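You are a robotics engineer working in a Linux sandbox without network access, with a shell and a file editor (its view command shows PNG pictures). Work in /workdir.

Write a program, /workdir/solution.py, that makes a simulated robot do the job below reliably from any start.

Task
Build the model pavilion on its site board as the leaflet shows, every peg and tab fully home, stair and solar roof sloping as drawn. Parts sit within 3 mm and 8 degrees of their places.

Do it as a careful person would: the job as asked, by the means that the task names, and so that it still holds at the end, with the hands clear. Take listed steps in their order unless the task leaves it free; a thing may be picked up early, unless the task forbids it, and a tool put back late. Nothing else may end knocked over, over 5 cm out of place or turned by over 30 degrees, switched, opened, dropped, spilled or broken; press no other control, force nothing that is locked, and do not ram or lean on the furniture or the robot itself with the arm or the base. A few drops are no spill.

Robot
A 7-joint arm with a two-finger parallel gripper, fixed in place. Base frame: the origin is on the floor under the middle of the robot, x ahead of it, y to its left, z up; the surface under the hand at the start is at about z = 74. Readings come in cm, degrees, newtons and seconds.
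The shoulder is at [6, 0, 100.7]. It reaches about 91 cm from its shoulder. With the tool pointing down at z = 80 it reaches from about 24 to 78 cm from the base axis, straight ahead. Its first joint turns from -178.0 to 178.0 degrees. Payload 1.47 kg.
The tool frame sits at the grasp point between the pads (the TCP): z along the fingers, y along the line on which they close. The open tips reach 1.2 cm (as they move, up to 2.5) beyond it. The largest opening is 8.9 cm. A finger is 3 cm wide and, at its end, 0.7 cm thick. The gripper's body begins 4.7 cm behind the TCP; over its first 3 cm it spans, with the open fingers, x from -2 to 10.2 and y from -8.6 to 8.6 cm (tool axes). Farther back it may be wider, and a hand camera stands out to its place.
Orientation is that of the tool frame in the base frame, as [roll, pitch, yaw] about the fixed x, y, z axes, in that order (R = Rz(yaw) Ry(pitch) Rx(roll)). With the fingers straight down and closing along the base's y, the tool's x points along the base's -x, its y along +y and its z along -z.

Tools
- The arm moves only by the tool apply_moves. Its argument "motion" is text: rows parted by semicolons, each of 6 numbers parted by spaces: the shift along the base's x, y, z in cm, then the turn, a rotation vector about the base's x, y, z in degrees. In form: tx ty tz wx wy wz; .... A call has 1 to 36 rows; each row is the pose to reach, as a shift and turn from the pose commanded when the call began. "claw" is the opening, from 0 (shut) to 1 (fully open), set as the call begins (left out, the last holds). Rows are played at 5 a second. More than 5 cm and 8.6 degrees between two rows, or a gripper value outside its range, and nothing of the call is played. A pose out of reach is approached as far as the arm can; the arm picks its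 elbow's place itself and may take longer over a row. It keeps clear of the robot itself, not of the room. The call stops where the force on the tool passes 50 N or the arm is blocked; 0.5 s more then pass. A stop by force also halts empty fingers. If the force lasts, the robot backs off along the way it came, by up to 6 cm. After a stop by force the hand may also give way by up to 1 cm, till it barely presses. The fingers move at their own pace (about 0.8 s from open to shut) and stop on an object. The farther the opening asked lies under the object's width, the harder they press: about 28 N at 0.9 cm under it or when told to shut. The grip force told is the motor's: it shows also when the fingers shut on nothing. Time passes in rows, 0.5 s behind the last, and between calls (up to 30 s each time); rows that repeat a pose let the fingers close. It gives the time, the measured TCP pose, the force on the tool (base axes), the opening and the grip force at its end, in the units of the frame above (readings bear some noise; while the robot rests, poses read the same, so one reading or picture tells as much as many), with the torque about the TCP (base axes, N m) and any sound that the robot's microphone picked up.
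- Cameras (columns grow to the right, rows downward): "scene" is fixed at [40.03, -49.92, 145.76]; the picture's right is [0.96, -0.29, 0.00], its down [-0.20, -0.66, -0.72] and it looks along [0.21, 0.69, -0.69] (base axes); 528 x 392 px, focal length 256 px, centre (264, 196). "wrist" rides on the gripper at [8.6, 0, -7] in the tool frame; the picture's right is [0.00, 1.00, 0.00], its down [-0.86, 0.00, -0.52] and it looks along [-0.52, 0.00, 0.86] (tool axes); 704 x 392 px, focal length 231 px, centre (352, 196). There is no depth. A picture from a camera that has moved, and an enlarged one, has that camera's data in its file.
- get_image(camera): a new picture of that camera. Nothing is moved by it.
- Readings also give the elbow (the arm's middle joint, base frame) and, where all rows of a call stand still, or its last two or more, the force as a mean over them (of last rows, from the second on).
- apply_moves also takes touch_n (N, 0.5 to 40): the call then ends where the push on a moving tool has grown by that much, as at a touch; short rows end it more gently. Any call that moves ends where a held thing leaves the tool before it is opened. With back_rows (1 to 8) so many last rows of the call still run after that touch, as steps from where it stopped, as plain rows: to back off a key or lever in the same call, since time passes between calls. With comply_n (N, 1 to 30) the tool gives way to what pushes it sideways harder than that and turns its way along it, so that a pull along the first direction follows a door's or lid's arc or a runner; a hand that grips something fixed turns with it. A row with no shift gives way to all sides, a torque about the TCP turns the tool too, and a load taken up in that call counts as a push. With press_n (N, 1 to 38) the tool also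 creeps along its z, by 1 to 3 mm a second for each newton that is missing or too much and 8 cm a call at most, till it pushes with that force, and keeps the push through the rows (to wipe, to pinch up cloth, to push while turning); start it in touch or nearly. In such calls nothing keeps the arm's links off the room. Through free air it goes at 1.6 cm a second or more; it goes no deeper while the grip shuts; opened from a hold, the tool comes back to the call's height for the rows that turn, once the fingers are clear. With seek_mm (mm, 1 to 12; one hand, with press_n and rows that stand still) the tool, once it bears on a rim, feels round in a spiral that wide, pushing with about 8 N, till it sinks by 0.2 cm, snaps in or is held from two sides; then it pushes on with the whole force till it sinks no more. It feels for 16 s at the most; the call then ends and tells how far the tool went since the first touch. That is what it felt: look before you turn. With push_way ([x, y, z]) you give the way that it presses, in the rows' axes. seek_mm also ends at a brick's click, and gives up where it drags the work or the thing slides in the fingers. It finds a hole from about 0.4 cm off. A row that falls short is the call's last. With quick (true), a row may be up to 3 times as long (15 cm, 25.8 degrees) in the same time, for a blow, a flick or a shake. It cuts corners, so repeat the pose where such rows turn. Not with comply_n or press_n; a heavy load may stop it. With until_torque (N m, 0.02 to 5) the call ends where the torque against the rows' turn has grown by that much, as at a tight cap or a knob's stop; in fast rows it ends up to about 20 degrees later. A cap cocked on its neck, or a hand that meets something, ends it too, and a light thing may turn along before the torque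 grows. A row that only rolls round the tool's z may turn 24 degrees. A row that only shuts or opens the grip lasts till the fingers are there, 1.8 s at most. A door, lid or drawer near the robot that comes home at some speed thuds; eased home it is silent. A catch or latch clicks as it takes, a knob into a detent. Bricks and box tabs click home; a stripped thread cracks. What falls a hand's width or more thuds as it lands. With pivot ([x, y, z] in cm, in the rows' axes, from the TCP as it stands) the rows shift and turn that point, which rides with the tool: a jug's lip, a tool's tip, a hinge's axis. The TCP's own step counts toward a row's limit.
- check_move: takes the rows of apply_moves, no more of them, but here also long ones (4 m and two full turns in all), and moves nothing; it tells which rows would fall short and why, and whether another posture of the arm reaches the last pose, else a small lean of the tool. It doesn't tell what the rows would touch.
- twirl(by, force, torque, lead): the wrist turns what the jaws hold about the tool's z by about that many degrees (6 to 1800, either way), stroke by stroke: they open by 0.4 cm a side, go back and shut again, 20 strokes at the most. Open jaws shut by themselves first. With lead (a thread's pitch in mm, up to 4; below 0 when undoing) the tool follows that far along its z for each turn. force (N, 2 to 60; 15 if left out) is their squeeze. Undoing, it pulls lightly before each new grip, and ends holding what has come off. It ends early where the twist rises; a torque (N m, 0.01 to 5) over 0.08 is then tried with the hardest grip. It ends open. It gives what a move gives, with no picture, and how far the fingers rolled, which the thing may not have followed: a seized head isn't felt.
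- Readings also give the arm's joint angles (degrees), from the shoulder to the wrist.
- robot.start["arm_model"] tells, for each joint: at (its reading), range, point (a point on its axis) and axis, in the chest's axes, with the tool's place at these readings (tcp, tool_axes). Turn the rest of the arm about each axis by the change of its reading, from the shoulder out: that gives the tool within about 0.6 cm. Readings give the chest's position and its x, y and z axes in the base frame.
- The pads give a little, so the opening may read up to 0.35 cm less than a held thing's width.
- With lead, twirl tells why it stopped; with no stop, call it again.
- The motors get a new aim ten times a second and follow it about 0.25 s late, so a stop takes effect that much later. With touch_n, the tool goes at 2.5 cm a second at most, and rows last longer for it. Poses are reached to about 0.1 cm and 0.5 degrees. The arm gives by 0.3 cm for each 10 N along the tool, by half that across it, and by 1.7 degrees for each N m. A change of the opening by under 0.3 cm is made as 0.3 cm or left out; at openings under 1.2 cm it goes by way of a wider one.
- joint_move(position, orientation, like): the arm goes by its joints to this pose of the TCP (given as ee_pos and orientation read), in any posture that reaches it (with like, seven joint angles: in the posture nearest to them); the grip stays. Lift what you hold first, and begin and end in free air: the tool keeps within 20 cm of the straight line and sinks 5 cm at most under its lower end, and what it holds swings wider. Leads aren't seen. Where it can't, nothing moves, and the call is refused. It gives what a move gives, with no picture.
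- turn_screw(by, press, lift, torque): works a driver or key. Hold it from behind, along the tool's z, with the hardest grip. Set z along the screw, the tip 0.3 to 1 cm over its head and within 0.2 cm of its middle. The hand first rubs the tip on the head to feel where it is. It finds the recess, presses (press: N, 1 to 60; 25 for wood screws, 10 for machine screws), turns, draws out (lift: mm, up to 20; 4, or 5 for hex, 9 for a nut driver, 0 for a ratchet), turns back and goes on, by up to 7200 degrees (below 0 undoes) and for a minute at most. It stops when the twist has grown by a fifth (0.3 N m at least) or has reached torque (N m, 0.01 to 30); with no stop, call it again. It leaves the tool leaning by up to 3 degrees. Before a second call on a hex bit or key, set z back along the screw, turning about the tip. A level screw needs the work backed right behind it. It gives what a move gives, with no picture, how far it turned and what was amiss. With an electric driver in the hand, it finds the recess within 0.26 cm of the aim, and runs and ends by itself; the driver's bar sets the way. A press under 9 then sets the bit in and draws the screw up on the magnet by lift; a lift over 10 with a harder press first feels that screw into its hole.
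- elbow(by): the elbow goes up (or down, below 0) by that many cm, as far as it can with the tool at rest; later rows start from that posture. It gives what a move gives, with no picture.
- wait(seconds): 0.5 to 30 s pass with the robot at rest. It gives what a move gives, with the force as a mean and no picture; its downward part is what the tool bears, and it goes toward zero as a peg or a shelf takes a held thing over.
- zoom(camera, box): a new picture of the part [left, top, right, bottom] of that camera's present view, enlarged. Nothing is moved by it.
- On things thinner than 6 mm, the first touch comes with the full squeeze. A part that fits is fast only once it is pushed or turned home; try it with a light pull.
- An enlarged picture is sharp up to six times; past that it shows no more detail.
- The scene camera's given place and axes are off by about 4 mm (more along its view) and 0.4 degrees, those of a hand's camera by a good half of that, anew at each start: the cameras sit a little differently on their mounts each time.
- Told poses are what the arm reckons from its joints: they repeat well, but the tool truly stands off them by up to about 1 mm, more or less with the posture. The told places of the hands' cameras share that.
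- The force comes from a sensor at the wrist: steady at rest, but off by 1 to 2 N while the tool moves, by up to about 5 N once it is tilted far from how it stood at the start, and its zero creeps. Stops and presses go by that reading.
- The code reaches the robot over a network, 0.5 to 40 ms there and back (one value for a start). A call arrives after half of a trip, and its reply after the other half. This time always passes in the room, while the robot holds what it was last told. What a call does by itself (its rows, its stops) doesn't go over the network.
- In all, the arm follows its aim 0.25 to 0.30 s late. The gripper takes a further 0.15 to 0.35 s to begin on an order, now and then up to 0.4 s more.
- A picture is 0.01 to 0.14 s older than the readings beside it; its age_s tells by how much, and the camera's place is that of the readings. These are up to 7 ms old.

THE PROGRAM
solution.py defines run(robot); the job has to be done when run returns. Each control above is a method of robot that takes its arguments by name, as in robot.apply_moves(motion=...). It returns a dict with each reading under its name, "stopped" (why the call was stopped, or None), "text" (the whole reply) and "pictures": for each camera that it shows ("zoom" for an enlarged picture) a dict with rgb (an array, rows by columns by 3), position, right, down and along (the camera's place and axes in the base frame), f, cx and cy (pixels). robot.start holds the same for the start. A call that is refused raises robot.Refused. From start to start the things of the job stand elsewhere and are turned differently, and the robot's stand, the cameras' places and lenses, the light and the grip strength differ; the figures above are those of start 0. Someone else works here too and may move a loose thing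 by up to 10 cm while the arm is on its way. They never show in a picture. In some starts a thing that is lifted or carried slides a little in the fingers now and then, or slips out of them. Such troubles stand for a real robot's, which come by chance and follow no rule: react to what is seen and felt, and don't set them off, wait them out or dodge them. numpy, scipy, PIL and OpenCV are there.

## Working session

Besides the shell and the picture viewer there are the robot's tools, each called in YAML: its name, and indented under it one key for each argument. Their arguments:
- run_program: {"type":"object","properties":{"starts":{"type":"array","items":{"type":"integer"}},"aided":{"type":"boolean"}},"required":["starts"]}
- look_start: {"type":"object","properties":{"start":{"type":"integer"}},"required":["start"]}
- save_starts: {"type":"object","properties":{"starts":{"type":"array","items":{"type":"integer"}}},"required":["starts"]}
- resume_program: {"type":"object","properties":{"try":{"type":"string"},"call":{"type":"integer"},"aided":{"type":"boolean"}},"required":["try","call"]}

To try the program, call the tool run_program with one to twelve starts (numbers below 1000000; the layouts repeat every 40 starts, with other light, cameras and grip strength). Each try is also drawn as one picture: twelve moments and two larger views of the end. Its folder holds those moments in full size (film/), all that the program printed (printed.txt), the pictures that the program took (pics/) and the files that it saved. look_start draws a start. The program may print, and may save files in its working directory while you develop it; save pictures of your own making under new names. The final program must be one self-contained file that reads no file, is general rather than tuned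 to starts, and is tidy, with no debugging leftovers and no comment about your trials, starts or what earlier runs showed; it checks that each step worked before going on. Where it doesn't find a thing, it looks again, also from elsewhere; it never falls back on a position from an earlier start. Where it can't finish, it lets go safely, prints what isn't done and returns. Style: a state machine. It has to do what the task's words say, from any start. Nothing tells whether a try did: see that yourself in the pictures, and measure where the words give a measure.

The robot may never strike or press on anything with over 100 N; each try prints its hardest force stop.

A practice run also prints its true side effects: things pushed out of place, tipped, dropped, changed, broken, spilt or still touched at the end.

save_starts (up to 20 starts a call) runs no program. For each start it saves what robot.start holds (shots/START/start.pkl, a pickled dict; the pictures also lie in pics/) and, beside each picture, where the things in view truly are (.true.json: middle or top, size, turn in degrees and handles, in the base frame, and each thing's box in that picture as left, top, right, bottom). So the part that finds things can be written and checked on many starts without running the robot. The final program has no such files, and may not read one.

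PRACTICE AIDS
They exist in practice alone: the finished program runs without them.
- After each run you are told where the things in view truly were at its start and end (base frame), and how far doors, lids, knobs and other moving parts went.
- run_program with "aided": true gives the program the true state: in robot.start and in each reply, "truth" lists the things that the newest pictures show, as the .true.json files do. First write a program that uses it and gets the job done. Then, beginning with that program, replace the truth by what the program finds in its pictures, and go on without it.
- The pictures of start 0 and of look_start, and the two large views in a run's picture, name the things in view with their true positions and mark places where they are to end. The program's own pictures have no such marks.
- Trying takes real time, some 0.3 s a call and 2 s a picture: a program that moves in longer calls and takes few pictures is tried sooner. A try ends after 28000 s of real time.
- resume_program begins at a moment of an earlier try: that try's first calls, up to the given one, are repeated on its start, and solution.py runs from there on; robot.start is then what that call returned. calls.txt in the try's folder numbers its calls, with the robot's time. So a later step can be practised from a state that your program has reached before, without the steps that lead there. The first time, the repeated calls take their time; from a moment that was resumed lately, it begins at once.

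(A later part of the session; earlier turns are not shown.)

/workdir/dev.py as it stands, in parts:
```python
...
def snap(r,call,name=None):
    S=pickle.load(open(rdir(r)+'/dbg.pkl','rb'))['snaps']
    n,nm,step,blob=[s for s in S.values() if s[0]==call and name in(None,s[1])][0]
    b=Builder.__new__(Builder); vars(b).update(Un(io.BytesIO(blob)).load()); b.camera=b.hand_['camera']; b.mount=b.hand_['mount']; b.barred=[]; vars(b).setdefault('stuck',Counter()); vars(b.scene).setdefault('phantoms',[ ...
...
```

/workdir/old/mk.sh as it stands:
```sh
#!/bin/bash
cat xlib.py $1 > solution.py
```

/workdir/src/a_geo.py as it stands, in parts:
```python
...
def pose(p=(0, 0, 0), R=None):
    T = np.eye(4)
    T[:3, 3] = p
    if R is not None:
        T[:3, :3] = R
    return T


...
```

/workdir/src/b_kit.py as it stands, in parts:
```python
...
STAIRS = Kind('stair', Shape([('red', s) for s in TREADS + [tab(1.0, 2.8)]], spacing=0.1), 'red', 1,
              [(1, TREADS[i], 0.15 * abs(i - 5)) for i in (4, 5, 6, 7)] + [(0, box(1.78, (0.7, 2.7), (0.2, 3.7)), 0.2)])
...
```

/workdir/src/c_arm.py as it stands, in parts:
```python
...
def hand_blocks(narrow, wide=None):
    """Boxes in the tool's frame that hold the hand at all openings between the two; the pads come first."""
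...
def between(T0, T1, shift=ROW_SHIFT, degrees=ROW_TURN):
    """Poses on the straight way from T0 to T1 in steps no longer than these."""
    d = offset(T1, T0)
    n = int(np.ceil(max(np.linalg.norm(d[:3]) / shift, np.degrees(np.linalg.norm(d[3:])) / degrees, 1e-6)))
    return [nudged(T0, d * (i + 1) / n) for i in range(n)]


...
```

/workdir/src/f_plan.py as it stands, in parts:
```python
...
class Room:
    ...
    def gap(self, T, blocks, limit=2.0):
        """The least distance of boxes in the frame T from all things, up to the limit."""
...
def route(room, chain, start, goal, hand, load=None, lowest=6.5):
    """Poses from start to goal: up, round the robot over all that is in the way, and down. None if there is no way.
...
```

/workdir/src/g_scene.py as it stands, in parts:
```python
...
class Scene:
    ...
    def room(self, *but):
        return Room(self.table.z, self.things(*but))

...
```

View /workdir/tmp/a.png

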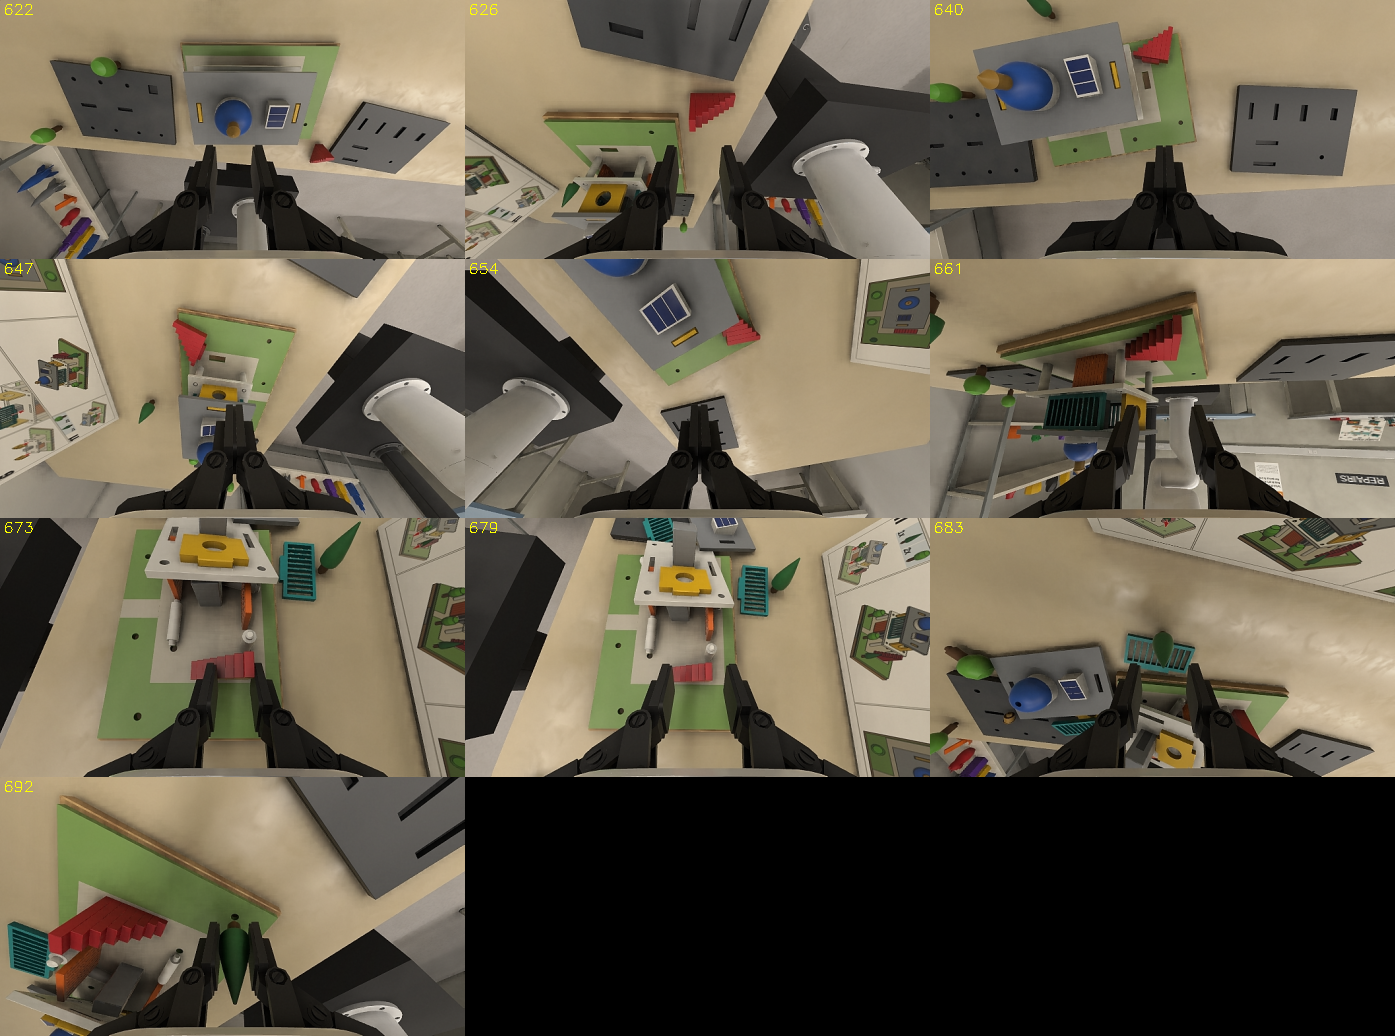

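```bash
cd /workdir; cat > tmp/y10.py <<'E'
from dev import *
r='029_start17'; b=snap(r,667,'carry'); sc=b.scene; room=sc.room(); H=b.hand_['H']
R=Rotation.from_euler('xyz',[179.9,-45.1,97.0],degrees=True).as_matrix(); print(R)
blocks=hand_blocks(2.8)
for z in (93.6,90,88,86,84.66,83,81.5,80.4):
    T=pose([49.23,-2.04,z],R); print(z,[round(room.gap(T,blocks[i:i+1],5),1) for i in range(len(blocks))],'load %.2f'%room.gap(T@H,STAIRS.shape.blocks))
T0=pose([54.78,-3.11,81.17],Rotation.from_euler('xyz',[-180,45,-12.1],degrees=True).as_matrix())
goal=pose([49.23,-2.04,81.55],R); path=route(room,b.chain,T0,goal,blocks,(H,STAIRS.shape.blocks))
rows=between(T0,path[0],2.0)+[path[0]]*bool(path[0][2,3]>T0[2,3]+0.5)
for P,f in zip(path[1:],path[2:]+[None]):
    if f is None or len(between(rows[-1],f,3.0))>1: rows+=between(rows[-1],P,3.0)
print(len(path),len(rows))
for P in rows: print(P[:3,3].round(1),P[:3,2].round(2),'gap %.1f load %.1f'%(room.gap(P,blocks,5),room.gap(P@H,STAIRS.shape.blocks,5)))
E
python3 tmp/y10.py
```

```text
[[-0.086  0.993 -0.085]
 [ 0.701  0.121  0.703]
 [ 0.708  0.001 -0.706]]
93.6 [np.float64(4.7), np.float64(5.0), np.float64(4.9), np.float64(5.0), np.float64(5.0), np.float64(5.0), np.float64(5.0), np.float64(5.0), np.float64(5.0), np.float64(5.0), np.float64(5.0), np.float64(5.0), np.float64(5.0)] load 2.00
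90 [np.float64(3.0), np.float64(3.0), np.float64(3.1), np.float64(3.1), np.float64(5.0), np.float64(5.0), np.float64(5.0), np.float64(5.0), np.float64(5.0), np.float64(5.0), np.float64(5.0), np.float64(5.0), np.float64(5.0)] load 0.22
88 [np.float64(1.6), np.float64(1.6), np.float64(1.8), np.float64(1.8), np.float64(4.3), np.float64(4.3), np.float64(4.9), np.float64(4.9), np.float64(5.0), np.float64(5.0), np.float64(5.0), np.float64(5.0), np.float64(5.0)] load 0.23
86 [np.float64(0.8), np.float64(0.8), np.float64(1.8), np.float64(1.8), np.float64(3.6), np.float64(3.6), np.float64(4.9), np.float64(4.9), np.float64(5.0), np.float64(5.0), np.float64(5.0), np.float64(5.0), np.float64(5.0)] load 0.24
84.66 [np.float64(1.2), np.float64(1.2), np.float64(1.8), np.float64(1.8), np.float64(3.6), np.float64(3.6), np.float64(4.9), np.float64(4.9), np.float64(5.0), np.float64(5.0), np.float64(5.0), np.float64(5.0), np.float64(5.0)] load 0.23
83 [np.float64(1.6), np.float64(1.6), np.float64(1.8), np.float64(1.8), np.float64(3.6), np.float64(3.6), np.float64(4.9), np.float64(4.9), np.float64(5.0), np.float64(5.0), np.float64(5.0), np.float64(5.0), np.float64(5.0)] load 0.24
81.5 [np.float64(0.8), np.float64(0.8), np.float64(1.8), np.float64(1.8), np.float64(3.6), np.float64(3.6), np.float64(4.9), np.float64(4.9), np.float64(5.0), np.float64(5.0), np.float64(5.0), np.float64(5.0), np.float64(5.0)] load 0.25
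80.4 [np.float64(0.8), np.float64(0.8), np.float64(1.8), np.float64(1.8), np.float64(3.6), np.float64(3.6), np.float64(4.9), np.float64(4.9), np.float64(5.0), np.float64(5.0), np.float64(4.2), np.float64(5.0), np.float64(5.0)] load -0.18
27 33
[54.8 -3.1 82.8] [-0.69  0.15 -0.71] gap 2.2 load 0.0
[54.8 -3.1 84.5] [-0.69  0.15 -0.71] gap 2.2 load 0.3
[54.8 -3.1 86.2] [-0.69  0.15 -0.71] gap 2.2 load 0.6
[54.8 -3.1 87.8] [-0.69  0.15 -0.71] gap 2.2 load 0.0
[54.8 -3.1 89.5] [-0.69  0.15 -0.71] gap 3.1 load 0.3
[54.8 -3.1 91.2] [-0.69  0.15 -0.71] gap 3.2 load 2.0
[54.8 -3.1 91.2] [-0.69  0.15 -0.71] gap 3.2 load 2.0
[54.6 -3.1 91.2] [-0.68  0.18 -0.71] gap 2.9 load 2.2
[54.4 -3.  91.2] [-0.67  0.21 -0.72] gap 3.0 load 2.4
[54.1 -3.  91.2] [-0.65  0.24 -0.72] gap 3.0 load 2.5
[53.9 -2.9 91.2] [-0.64  0.27 -0.72] gap 3.2 load 2.5
[53.7 -2.9 91.2] [-0.62  0.3  -0.72] gap 3.4 load 2.4
[53.5 -2.8 91.2] [-0.6   0.33 -0.72] gap 3.6 load 2.4
[53.3 -2.8 91.2] [-0.59  0.36 -0.73] gap 3.8 load 2.4
[53.1 -2.8 91.2] [-0.57  0.39 -0.73] gap 3.9 load 2.4
[52.9 -2.7 91.2] [-0.55  0.41 -0.73] gap 3.9 load 2.5
[52.6 -2.7 91.2] [-0.53  0.44 -0.73] gap 3.6 load 2.6
[52.4 -2.6 91.2] [-0.5   0.47 -0.73] gap 3.4 load 2.4
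[52.2 -2.6 91.4] [-0.48  0.49 -0.73] gap 3.1 load 2.3
[52.  -2.6 91.4] [-0.46  0.52 -0.72] gap 2.9 load 2.1
[51.8 -2.5 91.4] [-0.43  0.54 -0.72] gap 3.0 load 2.0
[51.6 -2.5 92.4] [-0.41  0.56 -0.72] gap 3.8 load 2.1
[51.4 -2.4 93.4] [-0.38  0.58 -0.72] gap 4.5 load 2.5
[51.2 -2.4 93.4] [-0.35  0.6  -0.72] gap 4.4 load 2.5
[50.9 -2.3 93.4] [-0.32  0.62 -0.72] gap 4.2 load 2.6
[50.7 -2.3 93.5] [-0.3   0.63 -0.72] gap 4.1 load 2.6
[50.5 -2.3 93.5] [-0.27  0.65 -0.71] gap 4.2 load 2.7
[50.3 -2.2 93.5] [-0.24  0.66 -0.71] gap 4.3 load 2.8
[50.1 -2.2 93.5] [-0.21  0.67 -0.71] gap 4.4 load 2.8
[49.9 -2.2 93.5] [-0.18  0.68 -0.71] gap 4.2 load 2.7
[49.7 -2.1 93.5] [-0.15  0.69 -0.71] gap 4.2 load 2.7
[49.4 -2.1 93.6] [-0.12  0.7  -0.71] gap 4.4 load 2.7
[49.2 -2.  93.6] [-0.08  0.7  -0.71] gap 4.6 load 2.7
```

```bash
cd /workdir && ls && wc -l src/* && cat sm.sh lg.sh cl.sh mk.sh
```

```text
cl.sh
dev.py
exp
lg.sh
log.txt
mk.sh
mont.py
old
pics
runs
shots
sm.sh
solution.py
src
start0
tmp
    20 src/0_head.py
   208 src/a_geo.py
   210 src/b_kit.py
   168 src/c_arm.py
   335 src/d_see.py
   272 src/e_find.py
   298 src/f_plan.py
   243 src/g_scene.py
   456 src/h_build.py
  2210 total
#!/bin/bash
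# sm.sh run step-from step-to [width]: the log of some steps, without calls and good fits
awk -v a=$2 -v b=$3 '/^\[/{s=$3} s>=a&&s<=b' runs/$1*/log.txt | grep -v '^   #' | grep -v '^\[\(approach\|pick\|carry\|align\|release\|check\|insert\)' | grep -v 'fit\[.*sup=\(0.[89]\|1.0\)' | grep -v 'verify\[.*sup 0.[789].*off \[0.[01]' | grep -v 'gone\[find_parts' | sed 's/  */ /g; s/\[ /[/g; s/ \]/]/g; s/stopped in row//; s/; the commanded pose is//' | cut -c1-${4:-165}
#!/bin/bash
# lg.sh run from-call to-call [width]: the log between two calls, without the calls
awk -v a=${2:-0} -v b=${3:-99999} '/^   #/{n=substr($1,2)+0} /^\[/{n=$5+0} n>=a&&n<=b' runs/$1*/log.txt | grep -v '^   #' | grep -v '^\[\(approach\|pick\|carry\|align\|release\|check\|insert\)' | sed 's/  */ /g; s/\[ /[/g; s/ \]/]/g' | cut -c1-${4:-150}
#!/bin/bash
# cl.sh run from-call to-call: the calls
awk -v a=$2 -v b=$3 '/^   #/{n=substr($1,2)+0; if(n>=a&&n<=b)print}' runs/$1*/log.txt | sed 's/  */ /g; s/apply_moves//; s/the force on the tool changed.*/touch/; s/stopped in //' | cut -c1-230
#!/bin/bash
# usage: mk.sh [stop step] [run dir] [snapshot call]     (no arguments: the final program)
if [ -z "$1" ]; then cat src/*.py > solution.py; exit; fi
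cat src/*.py exp/dbg.py > solution.py
echo "STOP=$1" >> solution.py
if [ -z "$2" ]; then echo "RESUME=None" >> solution.py; else python3 - "$2" "$3" "$4" >> solution.py <<'PY'
import pickle,sys,base64
S=pickle.load(open(f'runs/{sys.argv[1]}/dbg.pkl','rb'))['snaps']
n,name,step,blob=[s for s in S.values() if s[0]==int(sys.argv[2]) and (not sys.argv[3] or s[1]==sys.argv[3])][0]
print('RESUME=',(n,name,base64.b64encode(blob).decode()))
PY
fi
```

```bash
cd /workdir && cat src/0_head.py src/a_geo.py src/b_kit.py src/c_arm.py
```

```text
"""Builds the model pavilion of the leaflet on its site board.

Every part is a solid model that is found by its colour and measured by fitting its edges in pictures
of the hand's camera. A state machine then takes the parts in the leaflet's order: look, plan a grasp
that also suits the seat, pick, measure the part in the fingers, measure the seat, insert by touch,
let go and check. Lengths are in cm, angles in degrees unless said otherwise.
"""
import itertools
from collections import Counter
from dataclasses import dataclass
from functools import cached_property, lru_cache, reduce

import cv2
import numpy as np
from scipy.ndimage import gaussian_filter1d, maximum_filter1d
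from scipy.optimize import least_squares
from scipy.spatial import ConvexHull
from scipy.spatial.distance import cdist
from scipy.spatial.transform import Rotation

# ---------------------------------------------------------------- poses
X, Y, Z = np.eye(3)


def unit(v):
    return np.asarray(v, float) / max(np.linalg.norm(v), 1e-12)


def turn(axis, degrees):
    return Rotation.from_rotvec(unit(axis) * np.radians(degrees)).as_matrix()


def pose(p=(0, 0, 0), R=None):
    T = np.eye(4)
    T[:3, 3] = p
    if R is not None:
        T[:3, :3] = R
    return T


def level(x, y, z, yaw=0.0):
    return pose((x, y, z), turn(Z, yaw))


def inv(T):
    return pose(-T[:3, :3].T @ T[:3, 3], T[:3, :3].T)


def apply(T, points):
    return np.asarray(points, float) @ T[:3, :3].T + T[:3, 3]


def shifted(T, by):
    return pose(T[:3, 3] + by, T[:3, :3])


def rotvec(R):
    return Rotation.from_matrix(R).as_rotvec()


def nudged(T, d):
    """T shifted by d[:3] and turned about its own origin by d[3:] (radians), in the outer axes."""
    return pose(T[:3, 3] + d[:3], Rotation.from_rotvec(d[3:]).as_matrix() @ T[:3, :3])


def offset(T, T0):
    """The nudge that takes T0 to T."""
    return np.r_[T[:3, 3] - T0[:3, 3], rotvec(T[:3, :3] @ T0[:3, :3].T)]


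def swung(a, b):
    """The least turn that takes the direction a to b."""
    axis = np.cross(a, b)
    return turn(axis if np.linalg.norm(axis) > 1e-9 else X, angle_between(a, b))


def angle_between(a, b):
    return np.degrees(np.arctan2(np.linalg.norm(np.cross(a, b)), np.dot(a, b)))


def yaw_of(T):
    return np.degrees(np.arctan2(T[1, 0] - T[0, 1], T[0, 0] + T[1, 1]))


def tilt_of(T):
    return np.degrees(np.arccos(np.clip(T[2, 2], -1, 1)))


def wrap(degrees, period=360.0):
    return (degrees + period / 2) % period - period / 2


# ---------------------------------------------------------------- shapes
def box(x, y, z):
    """Corners of a box; each argument is a width about zero or a (from, to) pair."""
    spans = [(-s / 2, s / 2) if np.isscalar(s) else s for s in (x, y, z)]
    return np.array(list(itertools.product(*spans)), float)


def bevelled(x, y, z, bevel):
    corners = box(x, y, z)
    inward = np.sign(corners.mean(0) - corners) * bevel
    return np.vstack([corners + inward * (1 - axis) for axis in np.eye(3)])


def circle(r, z, x=0.0, y=0.0, n=32):
    a = np.arange(n) * 2 * np.pi / n
    r = r * (1 + np.pi ** 2 / (3 * n * n))
    return np.c_[x + r * np.cos(a), y + r * np.sin(a), np.full(n, float(z))]


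def lathe(profile, x=0.0, y=0.0):
    return np.vstack([circle(r, z, x, y) for r, z in profile])


def rectangle(w, h, z, x=0.0, y=0.0):
    return np.array([[-w, -h, 0], [w, -h, 0], [w, h, 0], [-w, h, 0]]) / 2 + [x, y, z]


def upright_patch(w, z0, z1, y):
    return np.array([[-w / 2, y, z0], [w / 2, y, z0], [w / 2, y, z1], [-w / 2, y, z1]])


def along_edge(a, b, spacing):
    n = max(1, int(np.linalg.norm(b - a) / spacing))
    return a + np.outer((np.arange(n) + 0.5) / n, b - a)


class Solid:
    """A convex body of one colour."""

    def __init__(self, colour, points):
        self.hull = ConvexHull(points)
        self.colour = colour
        self.points = self.hull.points[self.hull.vertices]
        self.planes = np.unique(self.hull.equations.round(5), axis=0)
        wedges = self.hull.points[self.hull.simplices] - self.points[0]
        self.centre = self.points[0] + np.average(wedges.sum(1) / 4, 0, np.abs(np.linalg.det(wedges)))

    def edges(self):
        """Both ends and both face normals of each edge."""
        normals = self.hull.equations[:, :3]
        for face, neighbours in enumerate(self.hull.neighbors):
            for corner, other in enumerate(neighbours):
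                if other > face and normals[face] @ normals[other] < 0.99999:
                    a, b = self.hull.points[np.delete(self.hull.simplices[face], corner)]
                    yield a, b, normals[face], normals[other]

    def depth(self, points):
        return -(points @ self.planes[:, :3].T + self.planes[:, 3]).max(1)

    def hides(self, points, eye, grow):
        """Which of the points the body, grown by that much, hides from the eye."""
        start = points @ self.planes[:, :3].T + self.planes[:, 3] - grow
        rate = (eye - points) @ self.planes[:, :3].T
        cross = -start / np.where(np.abs(rate) < 1e-9, 1e-9, rate)
        enter = np.where(rate <= -1e-9, cross, 0).max(1)
        leave = np.where(rate > -1e-9, cross, 1).min(1)
        return np.maximum(enter, 0) < np.minimum(leave, 1)


class Shape:
    """Convex solids with marks on them: (colour, outline, normal) of holes and painted patches."""

    def __init__(self, solids, marks=(), spacing=0.15):
        self.solids = [Solid(colour, points) for colour, points in solids]
        self.marks = list(marks)
        self.points = np.vstack([s.points for s in self.solids])
        self.middle = (self.points.min(0) + self.points.max(0)) / 2
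        self.radius = np.linalg.norm(self.points - self.middle, axis=1).max()
        self.centre = np.average([s.centre for s in self.solids], 0, [s.hull.volume for s in self.solids])
        self.blocks = np.array([(s.points.min(0), s.points.max(0)) for s in self.solids])
        self.palette = list(dict.fromkeys([s.colour for s in self.solids] + [m[0] for m in self.marks]))
        self.marks_on = {s: [m for m in self.marks if s is max(self.solids, key=lambda o: o.depth(m[1]).mean())]
                         for s in self.solids}
        self.spacing = spacing

    @cached_property
    def samples(self):
        """Points along all edges; the rows hold the point, its edge as a vector and the two face normals."""
        rows = []
        for solid in self.solids:
            own = np.array([(p, b - a, n1, n2) for a, b, n1, n2 in solid.edges() for p in along_edge(a, b, self.spacing)])
            for other in self.solids:
                if other is not solid:
                    own = own[other.depth(own[:, 0]) < -0.005]
            rows += list(own)
        for _, outline, normal in self.marks:
            for a, b in zip(outline, np.roll(outline, -1, 0)):
                rows += [(p, b - a, normal, normal) for p in along_edge(a, b, min(self.spacing, 0.2))]
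        return np.array(rows)

    @cached_property
    def cloud(self):
        """The corners and a thinned set of points along the edges."""
        points = np.vstack([self.points, self.samples[:, 0]])
        return points[np.unique((points / 0.3).round(), axis=0, return_index=True)[1]]

    def depth(self, points):
        return np.max([solid.depth(points) for solid in self.solids], 0)

    def hides(self, points, eye, grow):
        rays = (points - eye) / np.linalg.norm(points - eye, axis=1)[:, None]
        near = np.linalg.norm(np.cross(rays, self.middle - eye), axis=1) < self.radius + 0.1
        hidden = np.zeros(len(points), bool)
        for solid in self.solids if near.any() else ():
            hidden[near] |= solid.hides(points[near], eye, grow)
        return hidden

    def outline(self, eye):
        """The samples that show as edges from the eye: silhouettes, sharp creases and marks."""
        s = self.samples
        view = eye - s[:, 0]
        view /= np.linalg.norm(view, axis=1)[:, None]
        facing = np.einsum('ni,nki->nk', view, s[:, 2:])
        bend = (s[:, 2] * s[:, 3]).sum(1)
        sharp = (bend < 0.75) | (bend > 0.999999)
        s = s[(facing[:, 0] * facing[:, 1] < 0) | (sharp & (facing.min(1) > 0.12))]
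        return s[~self.hides(s[:, 0], eye, -0.01)]

    def footings(self):
        """For each face of the hull: the way that points down when the shape lies on it, and its tipping angle."""
        for plane in np.unique(ConvexHull(self.points).equations.round(4), axis=0):
            face = self.points[np.abs(self.points @ plane[:3] + plane[3]) < 0.004]
            across = np.linalg.svd(plane[None, :3])[2][1:]
            flat = cv2.convexHull(((face - self.centre) @ across.T).astype(np.float32))
            margin = cv2.pointPolygonTest(flat, (0.0, 0.0), True)
            yield unit(plane[:3]), np.degrees(np.arctan2(margin, -(self.centre @ plane[:3] + plane[3])))

# ---------------------------------------------------------------- the kit
PEG = 0.55      # length of pegs and tabs
LEAD = 0.12     # their chamfer
STOREY = 4.4
SLAB = 0.6
RACK_TOP = 1.0
BOARD_TOP = 1.8
COLUMNS = [(x, y) for y in (4.0, -4.0) for x in (-6.4, 6.4)]
WALLS = [(1.8, 4.0), (-1.8, -4.0)]
TREES = [(13.5, -7.0), (-6.0, -8.5), (5.0, -8.5)]
STAIR = (8.95, 1.2)
DOME_X, SOLAR_X, RING_TOP, DOME_TOP = -2.0, 3.5, 1.8, 2.45


def peg(r=0.35, z=0.0, way=-1, length=PEG):
    return lathe([(r, z), (r, z + way * (length - LEAD)), (r - LEAD, z + way * length)])


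def tab(w, h, z=0.0, way=-1):
    return np.vstack([rectangle(w, h, z), rectangle(w, h, z + way * (PEG - LEAD)),
                      rectangle(w - 2 * LEAD, h - 2 * LEAD, z + way * PEG)])


def hole(x, y, z=0.0):
    return 'hole', circle(0.39, z, x, y, 14), Z


def slot(w, h, x, y, z=0.0):
    return 'hole', rectangle(w + 0.09, h + 0.09, z, x, y), Z


def doors(z):
    return [('dark', upright_patch(1.24, z + 0.1, z + 2.86, side * 1.32), side * Y) for side in (1, -1)]


def solar_shape():
    slope = 0.8 / 3.6
    wedge = box(2.4, 3.6, (0, 1))
    wedge[:, 2] *= 1.3 + slope * wedge[:, 1]
    cells = [rectangle(2.12, 0.98, 1.335, 0, y) for y in (-1.09, 0, 1.09)]
    marks = [('blue', cell + np.outer(slope * cell[:, 1], Z), unit([0, -slope, 1])) for cell in cells]
    return Shape([('white', wedge), ('white', tab(1.0, 2.0))], marks, 0.1)


def end_wall_shape():
    window = circle(1.1, 0, n=24)[:, [2, 0, 1]] + [0, 0, STOREY / 2]
    solids = [box(0.6, 5.6, (0, STOREY)), tab(0.6, 2.8), tab(0.6, 2.8, STOREY, 1)]
    return Shape([('yellow', s) for s in solids], [('hole', window + side * 0.3 * X, side * X) for side in (1, -1)], 0.1)


def board_shape():
    paving = [(-10.19, -6.19), (0.3, -6.19), (0.3, -10.69), (2.7, -10.69), (2.7, -6.19), (10.19, -6.19),
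              (10.19, 6.19), (-10.19, 6.19)]
    marks = [('cream', np.c_[paving, np.zeros(8)], Z), slot(1.6, 1.6, 0, 0), slot(1.0, 2.8, *STAIR)]
    marks += [hole(*p) for p in COLUMNS + TREES] + [slot(2.8, 0.6, *p) for p in WALLS]
    return Shape([('green', box((-10.49, 15.49), (-10.69, 7.69), (-0.6, 0))),
                  ('brown', box((-10.9, 15.9), (-11.1, 8.1), (-BOARD_TOP, -0.6)))], marks, 0.4)


def floor_shape():
    marks = [hole(*p, SLAB) for p in COLUMNS] + doors(SLAB)
    marks += [slot(0.6, 2.8, x, 0, SLAB) for x in (6.4, -6.4)] + [slot(4.0, 0.6, 0, y, SLAB) for y in (4, -4)]
    return Shape([('white', box(15.6, 10.4, (0, SLAB))), ('grey', bevelled(2.6, 2.6, (0.5, 4.98), 0.08))], marks, 0.25)


def roof_shape():
    ring = lathe([(2.3, SLAB), (2.3, RING_TOP - 0.06), (2.24, RING_TOP)], DOME_X)
    marks = [('grey', circle(1.74, RING_TOP, DOME_X), Z), slot(1.0, 2.0, SOLAR_X, 0, SLAB)]
    marks += [slot(0.6, 2.8, x, 0, SLAB) for x in (6.4, -6.4)]
    return Shape([('grey', box(15.6, 10.4, (0, SLAB))), ('white', ring)], marks, 0.25)


def rack_shape(marks):
    return Shape([('dark', box(21, 16, (-RACK_TOP, 0)))], marks, 0.4)


def tree_shape(crown):
    return Shape([('green', lathe(crown)), ('brown', lathe([(0.6, 0), (0.6, crown[0][1])])), ('brown', peg())],
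                 spacing=0.1)


@dataclass(eq=False)
class Kind:
    """A kind of thing. Its frame is that of the finished model, at the face that it sits on.

    turns: how many turns about z leave it the same (0: round); flips: whether it is the same upside down.
    grips: an axis, a box whose two faces across that axis suit the pads, and how much less that grip is liked.
    """
    name: str
    shape: Shape
    colour: str
    turns: int = 1
    grips: tuple = ()
    flips: bool = False

    @cached_property
    def symmetries(self):
        """The poses in its own frame that leave it the same; for a round thing, one in every 15 degrees."""
        n = self.turns or 24
        turns = [level(0, 0, 0, 360 * i / n) for i in range(n)]
        return np.array(turns + [T @ pose((0, 0, STOREY), turn(X, 180)) for T in turns if self.flips])

    @cached_property
    def lookalikes(self):
        """The poses in its own frame in which only its main body looks the same, so that it may be mistaken."""
        (low, high), poses = self.shape.blocks[0], [np.eye(4)]
        if self.turns and self.shape.solids[0].hull.volume > 0.5 * sum(s.hull.volume for s in self.shape.solids):
            for R in Rotation.create_group('O').as_matrix():
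                T = pose((low + high) / 2, R) @ pose(-(low + high) / 2)
                if np.allclose(np.abs(R @ (high - low)), high - low, 0.15) and all(apart(self, T, P)[1] > 10 for P in poses):
                    poses.append(T)
        return poses[1:]

    @cached_property
    def rests(self):
        """The unlike ways in which it can lie on a flat top, upright first: the rotation and the tipping angle."""
        found = []
        for down, tipping in sorted(self.shape.footings(), key=lambda f: (f[0][2] > -0.999, -f[1])):
            if not self.turns:
                down = np.array([np.hypot(*down[:2]), 0, down[2]])
            alike = [S[:3, :3] @ down for S in self.symmetries]
            if tipping > 3 and all(angle_between(a, known) > 12 for a in alike for known, _ in found):
                found.append((down, tipping))
        return [(swung(down, -Z), tipping) for down, tipping in found]

    def resting(self, R, x, y, ground):
        """Its pose when it rests on the ground with that rotation and its middle over x, y."""
        middle = R @ self.shape.middle
        return pose((x - middle[0], y - middle[1], ground - (self.shape.points @ R[2]).min()), R)

    def tipped(self, T, axis):
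        """The rest T tipped about a level axis, well short of where it would no longer fall back."""
        turns = [turn(axis, degrees) @ T[:3, :3] for degrees in range(0, 90, 2)]
        heights = [((self.shape.centre - self.shape.points) @ R[2]).max() for R in turns]
        brink = np.argmax(np.diff(heights, append=0) < 0)
        return self.resting(turns[int(0.84 * brink)], *apply(T, self.shape.middle)[:2], apply(T, self.shape.points)[:, 2].min())


def aligned(kind, T, to):
    """Of the poses that are the same as T for this kind, the one nearest to the other pose."""
    T = max(T @ kind.symmetries, key=lambda P: np.trace(P[:3, :3].T @ to[:3, :3]))
    return T if kind.turns else pose(T[:3, 3], swung(to[:3, 2], T[:3, 2]) @ to[:3, :3])


def apart(kind, T, other):
    """How far two poses of a kind differ: its middle in cm and its turn in degrees."""
    T = aligned(kind, T, other)
    return (np.linalg.norm(apply(T, kind.shape.middle) - apply(other, kind.shape.middle)),
            np.degrees(np.linalg.norm(offset(T, other)[3:])))


CORE = Kind('lift core', Shape([('grey', bevelled(2.6, 2.6, (0, 4.38), 0.08)), ('grey', tab(1.6, 1.6))], doors(0), 0.1),
            'grey', 2, [(0, box(2.6, 2.4, (0.2, 4.3)), 0), (1, box(2.4, 2.6, (0.2, 4.3)), 0), (2, box(1.3, 1.3, (-PEG, 4.38)), 1)])
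WALL = Kind('orange wall', Shape([('orange', bevelled(4.81, 0.6, (0, 4.37), 0.05)), ('orange', tab(2.8, 0.6))], (), 0.1),
            'orange', 2, [(1, box(4.6, 0.6, (0.1, 4.3)), 0.8), (0, box(4.8, 0.5, (0.1, 4.3)), 0),
                          (2, box(2.5, 0.4, (-PEG, 4.37)), 1)])
COLUMN = Kind('column', Shape([('pale', lathe([(0.6, 0), (0.6, STOREY)])), ('white', peg()),
                               ('white', peg(z=STOREY, way=1))], spacing=0.1),
              'white', 0, [(1, box(0, 1.2, (0, STOREY)), 0), (2, box(0.3, 0.3, (-PEG, STOREY + PEG)), 1)], True)
FLOOR = Kind('upper floor', floor_shape(), 'white', 2, [(0, box(2.6, 2.4, (1, 4.9)), 0), (1, box(2.4, 2.6, (1, 4.9)), 0)])
END_WALL = Kind('yellow end wall', end_wall_shape(), 'yellow', 2,
                [(0, box(0.6, 5.4, (0, STOREY)), 0.8), (1, box(0.6, 5.6, (0, STOREY)), 0),
                 (2, box(0.4, 2.5, (-PEG, STOREY + PEG)), 1)], True)
SCREEN = Kind('window screen', Shape([('teal', box(9.0, 0.6, (0, 4.32))), ('teal', tab(4.0, 0.6))], (), 0.12), 'teal', 2,
              [(1, box(8.8, 0.6, (0.2, 4.3)), 0), (2, box(3.7, 0.6, (-PEG, 4.32)), 0.4)]
              + [(2, box(end, 0.6, (0, 4.32)), 0.4) for end in ((3.6, 4.5), (-4.5, -3.6))])
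ROOF = Kind('roof', roof_shape(), 'grey', 1, [(0, box(4.6, 0, (SLAB, RING_TOP)) + DOME_X * X, 0),
                                              (1, box(0, 4.6, (SLAB, RING_TOP)) + DOME_X * X, 0.4)])
SOLAR = Kind('solar roof', solar_shape(), 'blue', 1, [(0, box(2.4, 3.4, (0, 1.2)), 0), (1, box(2.2, 3.6, (0, 0.9)), 0.2)])
DOME = Kind('dome', Shape([('blue', lathe([(2.3, 0), (2.3, 0.85), (2.06, 1.43), (1.48, 2.12), (0.39, DOME_TOP)])),
                           ('blue', peg(1.7, length=0.64))], [hole(0, 0, DOME_TOP + 0.01)]),
            'blue', 0, [(1, box(0, 4.6, (0, 0.85)), 0)])
LANTERN = Kind('lantern', Shape([('gold', lathe([(0.65, 0), (0.65, 1.2)])), ('gold', lathe([(0.75, 1.2), (0.1, 1.9)])),
                                 ('gold', peg())], spacing=0.06), 'gold', 0, [(1, box(0, 1.5, (0.3, 1.3)), 0)])
TREADS = [box(1.78, (-2.8 + 0.7 * i, 2.8), (0.624 * i, 0.624 * (i + 1))) for i in range(8)]
STAIRS = Kind('stair', Shape([('red', s) for s in TREADS + [tab(1.0, 2.8)]], spacing=0.1), 'red', 1,
              [(1, TREADS[i], 0.15 * abs(i - 5)) for i in (4, 5, 6, 7)] + [(0, box(1.78, (0.7, 2.7), (0.2, 3.7)), 0.2)])
ROUND_TREE = Kind('round tree', tree_shape([(1.18, 2.0), (1.48, 2.75), (1.5, 3.68), (1.1, 4.62), (0.05, 5.0)]),
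                  'green', 0, [(1, box(0, 3.0, (2.6, 3.7)), 0)])
POINTED_TREE = Kind('pointed tree', tree_shape([(1.2, 1.58), (1.2, 2.52), (0.82, 4.09), (0.1, 6.4)]),
                    'green', 0, [(1, box(0, 2.4, (1.5, 2.6)), 0)])
BOARD = Kind('site board', board_shape(), 'green')
SHEET_UP = turn(X, -27.5) @ Z
LEAFLET = Kind('leaflet', Shape([('paper', np.vstack([box(42, (0, 17), (0, 0.05)), box(42, 0.1, 0.1) + 29.7 * SHEET_UP]))],
                                spacing=1.0), 'paper')
RACK_A = Kind('rack of walls and columns',
              rack_shape([hole(x, 5.2) for x in (-7.6, -2.75, 2.15)] + [hole(x, -5.5) for x in (-7.5, -2.5, 2.5, 7.5)]
                         + [slot(1.6, 1.6, 7.0, 5.1), slot(2.8, 0.6, -6.5, 0), slot(2.8, 0.6, 0.7, 0)]), 'dark')
RACK_B = Kind('rack of screens and end walls',
              rack_shape([slot(1.0, 2.8, 1.5, 3.5), slot(1.0, 2.0, 7.0, 3.5), hole(6.0, -4.5)]
                         + [slot(0.6, 2.8, x, 3.5) for x in (-7.9, -3.4)] + [slot(4.0, 0.6, -4.5, y) for y in (-2.2, -6.2)]), 'dark')
SLABS = (FLOOR, ROOF)
FLAT_KINDS = (BOARD, RACK_A, RACK_B) + SLABS
RACKED = {RACK_A: [(WALL, -6.5, 0.0), (WALL, 0.7, 0.0)] + [(COLUMN, x, -5.5) for x in (-7.5, -2.5, 2.5, 7.5)],
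          RACK_B: [(END_WALL, -7.9, 3.5), (END_WALL, -3.4, 3.5), (SCREEN, -4.5, -2.2), (SCREEN, -4.5, -6.2)]}
FLOOR_Z, ROOF_Z = STOREY, 2 * STOREY + SLAB
LEAFLET_STEPS = (       # each part, what it sits on, and its place in the board's frame
    [(CORE, BOARD, level(0, 0, 0))]
    + [(WALL, BOARD, level(x, y, 0)) for x, y in WALLS]
    + [(COLUMN, BOARD, level(x, y, 0)) for x, y in COLUMNS]
    + [(FLOOR, BOARD, level(0, 0, FLOOR_Z))]
    + [(END_WALL, FLOOR, level(x, 0, FLOOR_Z + SLAB)) for x in (-6.4, 6.4)]
    + [(SCREEN, FLOOR, level(0, y, FLOOR_Z + SLAB)) for y in (4, -4)]
    + [(ROOF, FLOOR, level(0, 0, ROOF_Z)),
       (DOME, ROOF, level(DOME_X, 0, ROOF_Z + RING_TOP)),
       (SOLAR, ROOF, level(SOLAR_X, 0, ROOF_Z + SLAB)),
       (LANTERN, DOME, level(DOME_X, 0, ROOF_Z + RING_TOP + DOME_TOP)),
       (STAIRS, BOARD, level(*STAIR, 0))]
    + [(kind, BOARD, level(x, y, 0)) for kind, (x, y) in zip((POINTED_TREE, ROUND_TREE, ROUND_TREE), TREES)])

# ---------------------------------------------------------------- the arm
WIDEST = 8.88
ROW_SHIFT, ROW_TURN, ROWS = 4.0, 7.5, 36
DOWN = np.diag([-1.0, 1.0, -1.0])


def tip_of(opening):
    """How far the finger tips stand beyond the grasp point."""
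    return float(np.interp(opening, (0, 1.28, 2.68, 4.4, 6.68, 8.88), (2.45, 2.53, 2.5, 2.4, 1.95, 1.2)))


@lru_cache(4096)
def hand_blocks(narrow, wide=None):
    """Boxes in the tool's frame that hold the hand at all openings between the two; the pads come first."""
    wide = narrow if wide is None else wide
    inner, outer, far, near = narrow / 2, wide / 2, tip_of(narrow), tip_of(wide)
    finger = [(1.55, inner, outer + 0.7, near - 4, far), (0.9, inner + 0.7, outer + 1.35, near - 4, far - 0.8),
              (1.5, inner + 0.3, outer + 1.9, near - 5.8, far - 3.9),
              (0.7, inner + 1.5, max(outer + 4.3, 5.1), near - 9, far - 5)]
    blocks = [((-x, min(side * y0, side * y1), z0), (x, max(side * y0, side * y1), z1))
              for x, y0, y1, z0, z1 in finger for side in (1, -1)]
    blocks += [((-2.7, -5.2, -9), (2.7, 5.2, -4.6)), ((-3.9, -5.3, -19), (3.9, 5.3, -9)),
               ((7.3, -1.4, -9.8), (10.8, 1.4, -6.3)), ((3.5, -0.6, -12.5), (7.5, 0.6, -8.5)),
               ((-5.7, -2.5, -11.9), (-3, 2.5, -7.7))]
    return np.array(blocks, float)


def between(T0, T1, shift=ROW_SHIFT, degrees=ROW_TURN):
    """Poses on the straight way from T0 to T1 in steps no longer than these."""
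    d = offset(T1, T0)
    n = int(np.ceil(max(np.linalg.norm(d[:3]) / shift, np.degrees(np.linalg.norm(d[3:])) / degrees, 1e-6)))
    return [nudged(T0, d * (i + 1) / n) for i in range(n)]


class Chain:
    """The arm's joints. Postures are solved with the elbow up and the wrist bent down, clear of its dead point."""

    def __init__(self, start):
        model, chest = start['arm_model'], np.array(start['chest position'])
        self.zero = np.array(model['at'])
        self.limits = np.array(model['range']) + [3, -3]
        self.limits[5, 0] = 10
        self.points = np.array(model['point']) + chest
        self.axes = np.array([unit(a) for a in model['axis']])
        self.tool = pose(model['tcp'] + chest, np.array(model['tool_axes']).T)
        self.shoulder = self.points[0]

    def forward(self, q):
        """The tool's pose, and a point and the direction of each joint's axis."""
        R, t, points, axes = np.eye(3), np.zeros(3), [], []
        for point, axis, angle in zip(self.points, self.axes, np.radians(q - self.zero)):
            points.append(R @ point + t)
            axes.append(R @ axis)
            R = R @ cv2.Rodrigues(axis * angle)[0]
            t = points[-1] - R @ point
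        return pose(t, R) @ self.tool, np.array(points), np.array(axes)

    def bearing(self, p):
        return np.degrees(np.arctan2(p[1] - self.shoulder[1], p[0] - self.shoulder[0]))

    def solve(self, T, near=None, limited=True):
        """Joint angles that reach T, or None. limited: whether the last joint has to keep off its ends."""
        if near is None:
            bearing = self.bearing(apply(T, (0, 0, -15)))
            near = np.array([bearing, 10, 0, 110, 0, 70, 0.0])
            relative = self.forward(near)[0][:3, :3].T @ T[:3, :3]
            near[6] = yaw_of(relative)
        q = np.array(near, float)
        q[2] = 0
        for _ in range(40):
            now, points, axes = self.forward(q)
            error = offset(T, now) * [1, 1, 1, 20, 20, 20]
            if np.linalg.norm(error) < 0.03:
                q[6] = wrap(q[6])
                return None if limited and abs(q[6]) > self.limits[6, 1] - 4 else q
            J = np.vstack([np.cross(axes, now[:3, 3] - points).T, 20 * axes.T]) * [1, 1, 0, 1, 1, 1, 1]
            step = np.degrees(J.T @ np.linalg.solve(J @ J.T + 0.5 * np.eye(6), error))
            q += step * min(1, 20 / np.abs(step).max())
            q[:6] = np.clip(q[:6], self.limits[:6, 0], self.limits[:6, 1])
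        return None


class Slipped(Exception):
    """The part has left its place between the pads."""


class Arm:
    """The robot's controls, with poses as matrices.

    Rows count from the commanded pose, which the arm reaches only to the nearest step of about a millimetre.
    So that pose is tracked as the aim, and the readings only correct it by and by.
    """

    def __init__(self, robot):
        self.robot = robot
        self.chain = Chain(robot.start)
        self.reading = robot.start
        self.aim = self.T
        self.held = 0.0     # the width of what the fingers should hold

    @property
    def T(self):
        R = Rotation.from_euler('xyz', self.reading['orientation'], degrees=True).as_matrix()
        return pose(self.reading['ee_pos'], R)

    @property
    def q(self):
        return np.array(self.reading['joint angles'], float)

    @property
    def opening(self):
        return float(self.reading['width'])

    def note(self, reading, aim=None):
        """Takes in a reply; aim: the pose that the call commanded, if it is known."""
        self.reading = reading
        d = np.full(6, np.inf) if aim is None or reading['stopped'] else offset(self.T, aim)
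        self.aim = nudged(aim, 0.2 * d) if np.linalg.norm(d[:3]) < 0.25 and np.linalg.norm(d[3:]) < 0.02 else self.T
        if self.held and abs(self.opening - self.held) > 0.35:
            raise Slipped
        return reading['stopped']

    def rows(self, poses):
        shifts = [offset(T, self.aim) for T in poses]
        return '; '.join(' '.join(f'{v:.4f}' for v in np.r_[d[:3], np.degrees(d[3:])]) for d in shifts)

    def follow(self, poses, opening=None, **options):
        """Plays the poses as rows and returns why the arm stopped early, or None."""
        if opening is not None:
            options['claw'] = float(np.clip(opening / WIDEST, 0, 1))
        while poses:
            turned = np.cumsum([np.linalg.norm(offset(b, a)[3:]) for a, b in zip([self.aim] + poses, poses)])
            n = min(ROWS, int((turned < 2.9).sum()))
            if self.note(self.robot.apply_moves(motion=self.rows(poses[:n]), **options), poses[n - 1]):
                return self.reading['stopped']
            if n < len(poses) and not self.at(poses[n - 1]):
                return 'out of reach'
            poses = poses[n:]
        return None

    def line(self, T, step=ROW_SHIFT, rest=0, **options):
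        return self.follow(between(self.aim, T, step) + [T] * rest, **options)

    def rise(self, by, step=1.0):
        return self.line(shifted(self.aim, by * Z), step, rest=1)

    def grip(self, opening):
        return self.follow([self.aim], opening)

    def at(self, T):
        d = offset(self.T, T)
        return np.linalg.norm(d[:3]) < 0.6 and np.linalg.norm(d[3:]) < 0.05

    def raise_elbow(self):
        q = self.chain.solve(self.T, limited=False)
        sunk = 0 if q is None else self.chain.forward(q)[1][3, 2] - self.reading['elbow'][2]
        if sunk > 3:
            self.note(self.robot.elbow(by=float(sunk)), self.aim)

    def swing(self, T, q):
        """Goes by the joints to T in the posture q; False if the robot refuses."""
        angles = Rotation.from_matrix(T[:3, :3]).as_euler('xyz', degrees=True)
        try:
            self.note(self.robot.joint_move(position=T[:3, 3].tolist(), orientation=angles.tolist(), like=q.tolist()))
        except self.robot.Refused:
            return False
        return True
```

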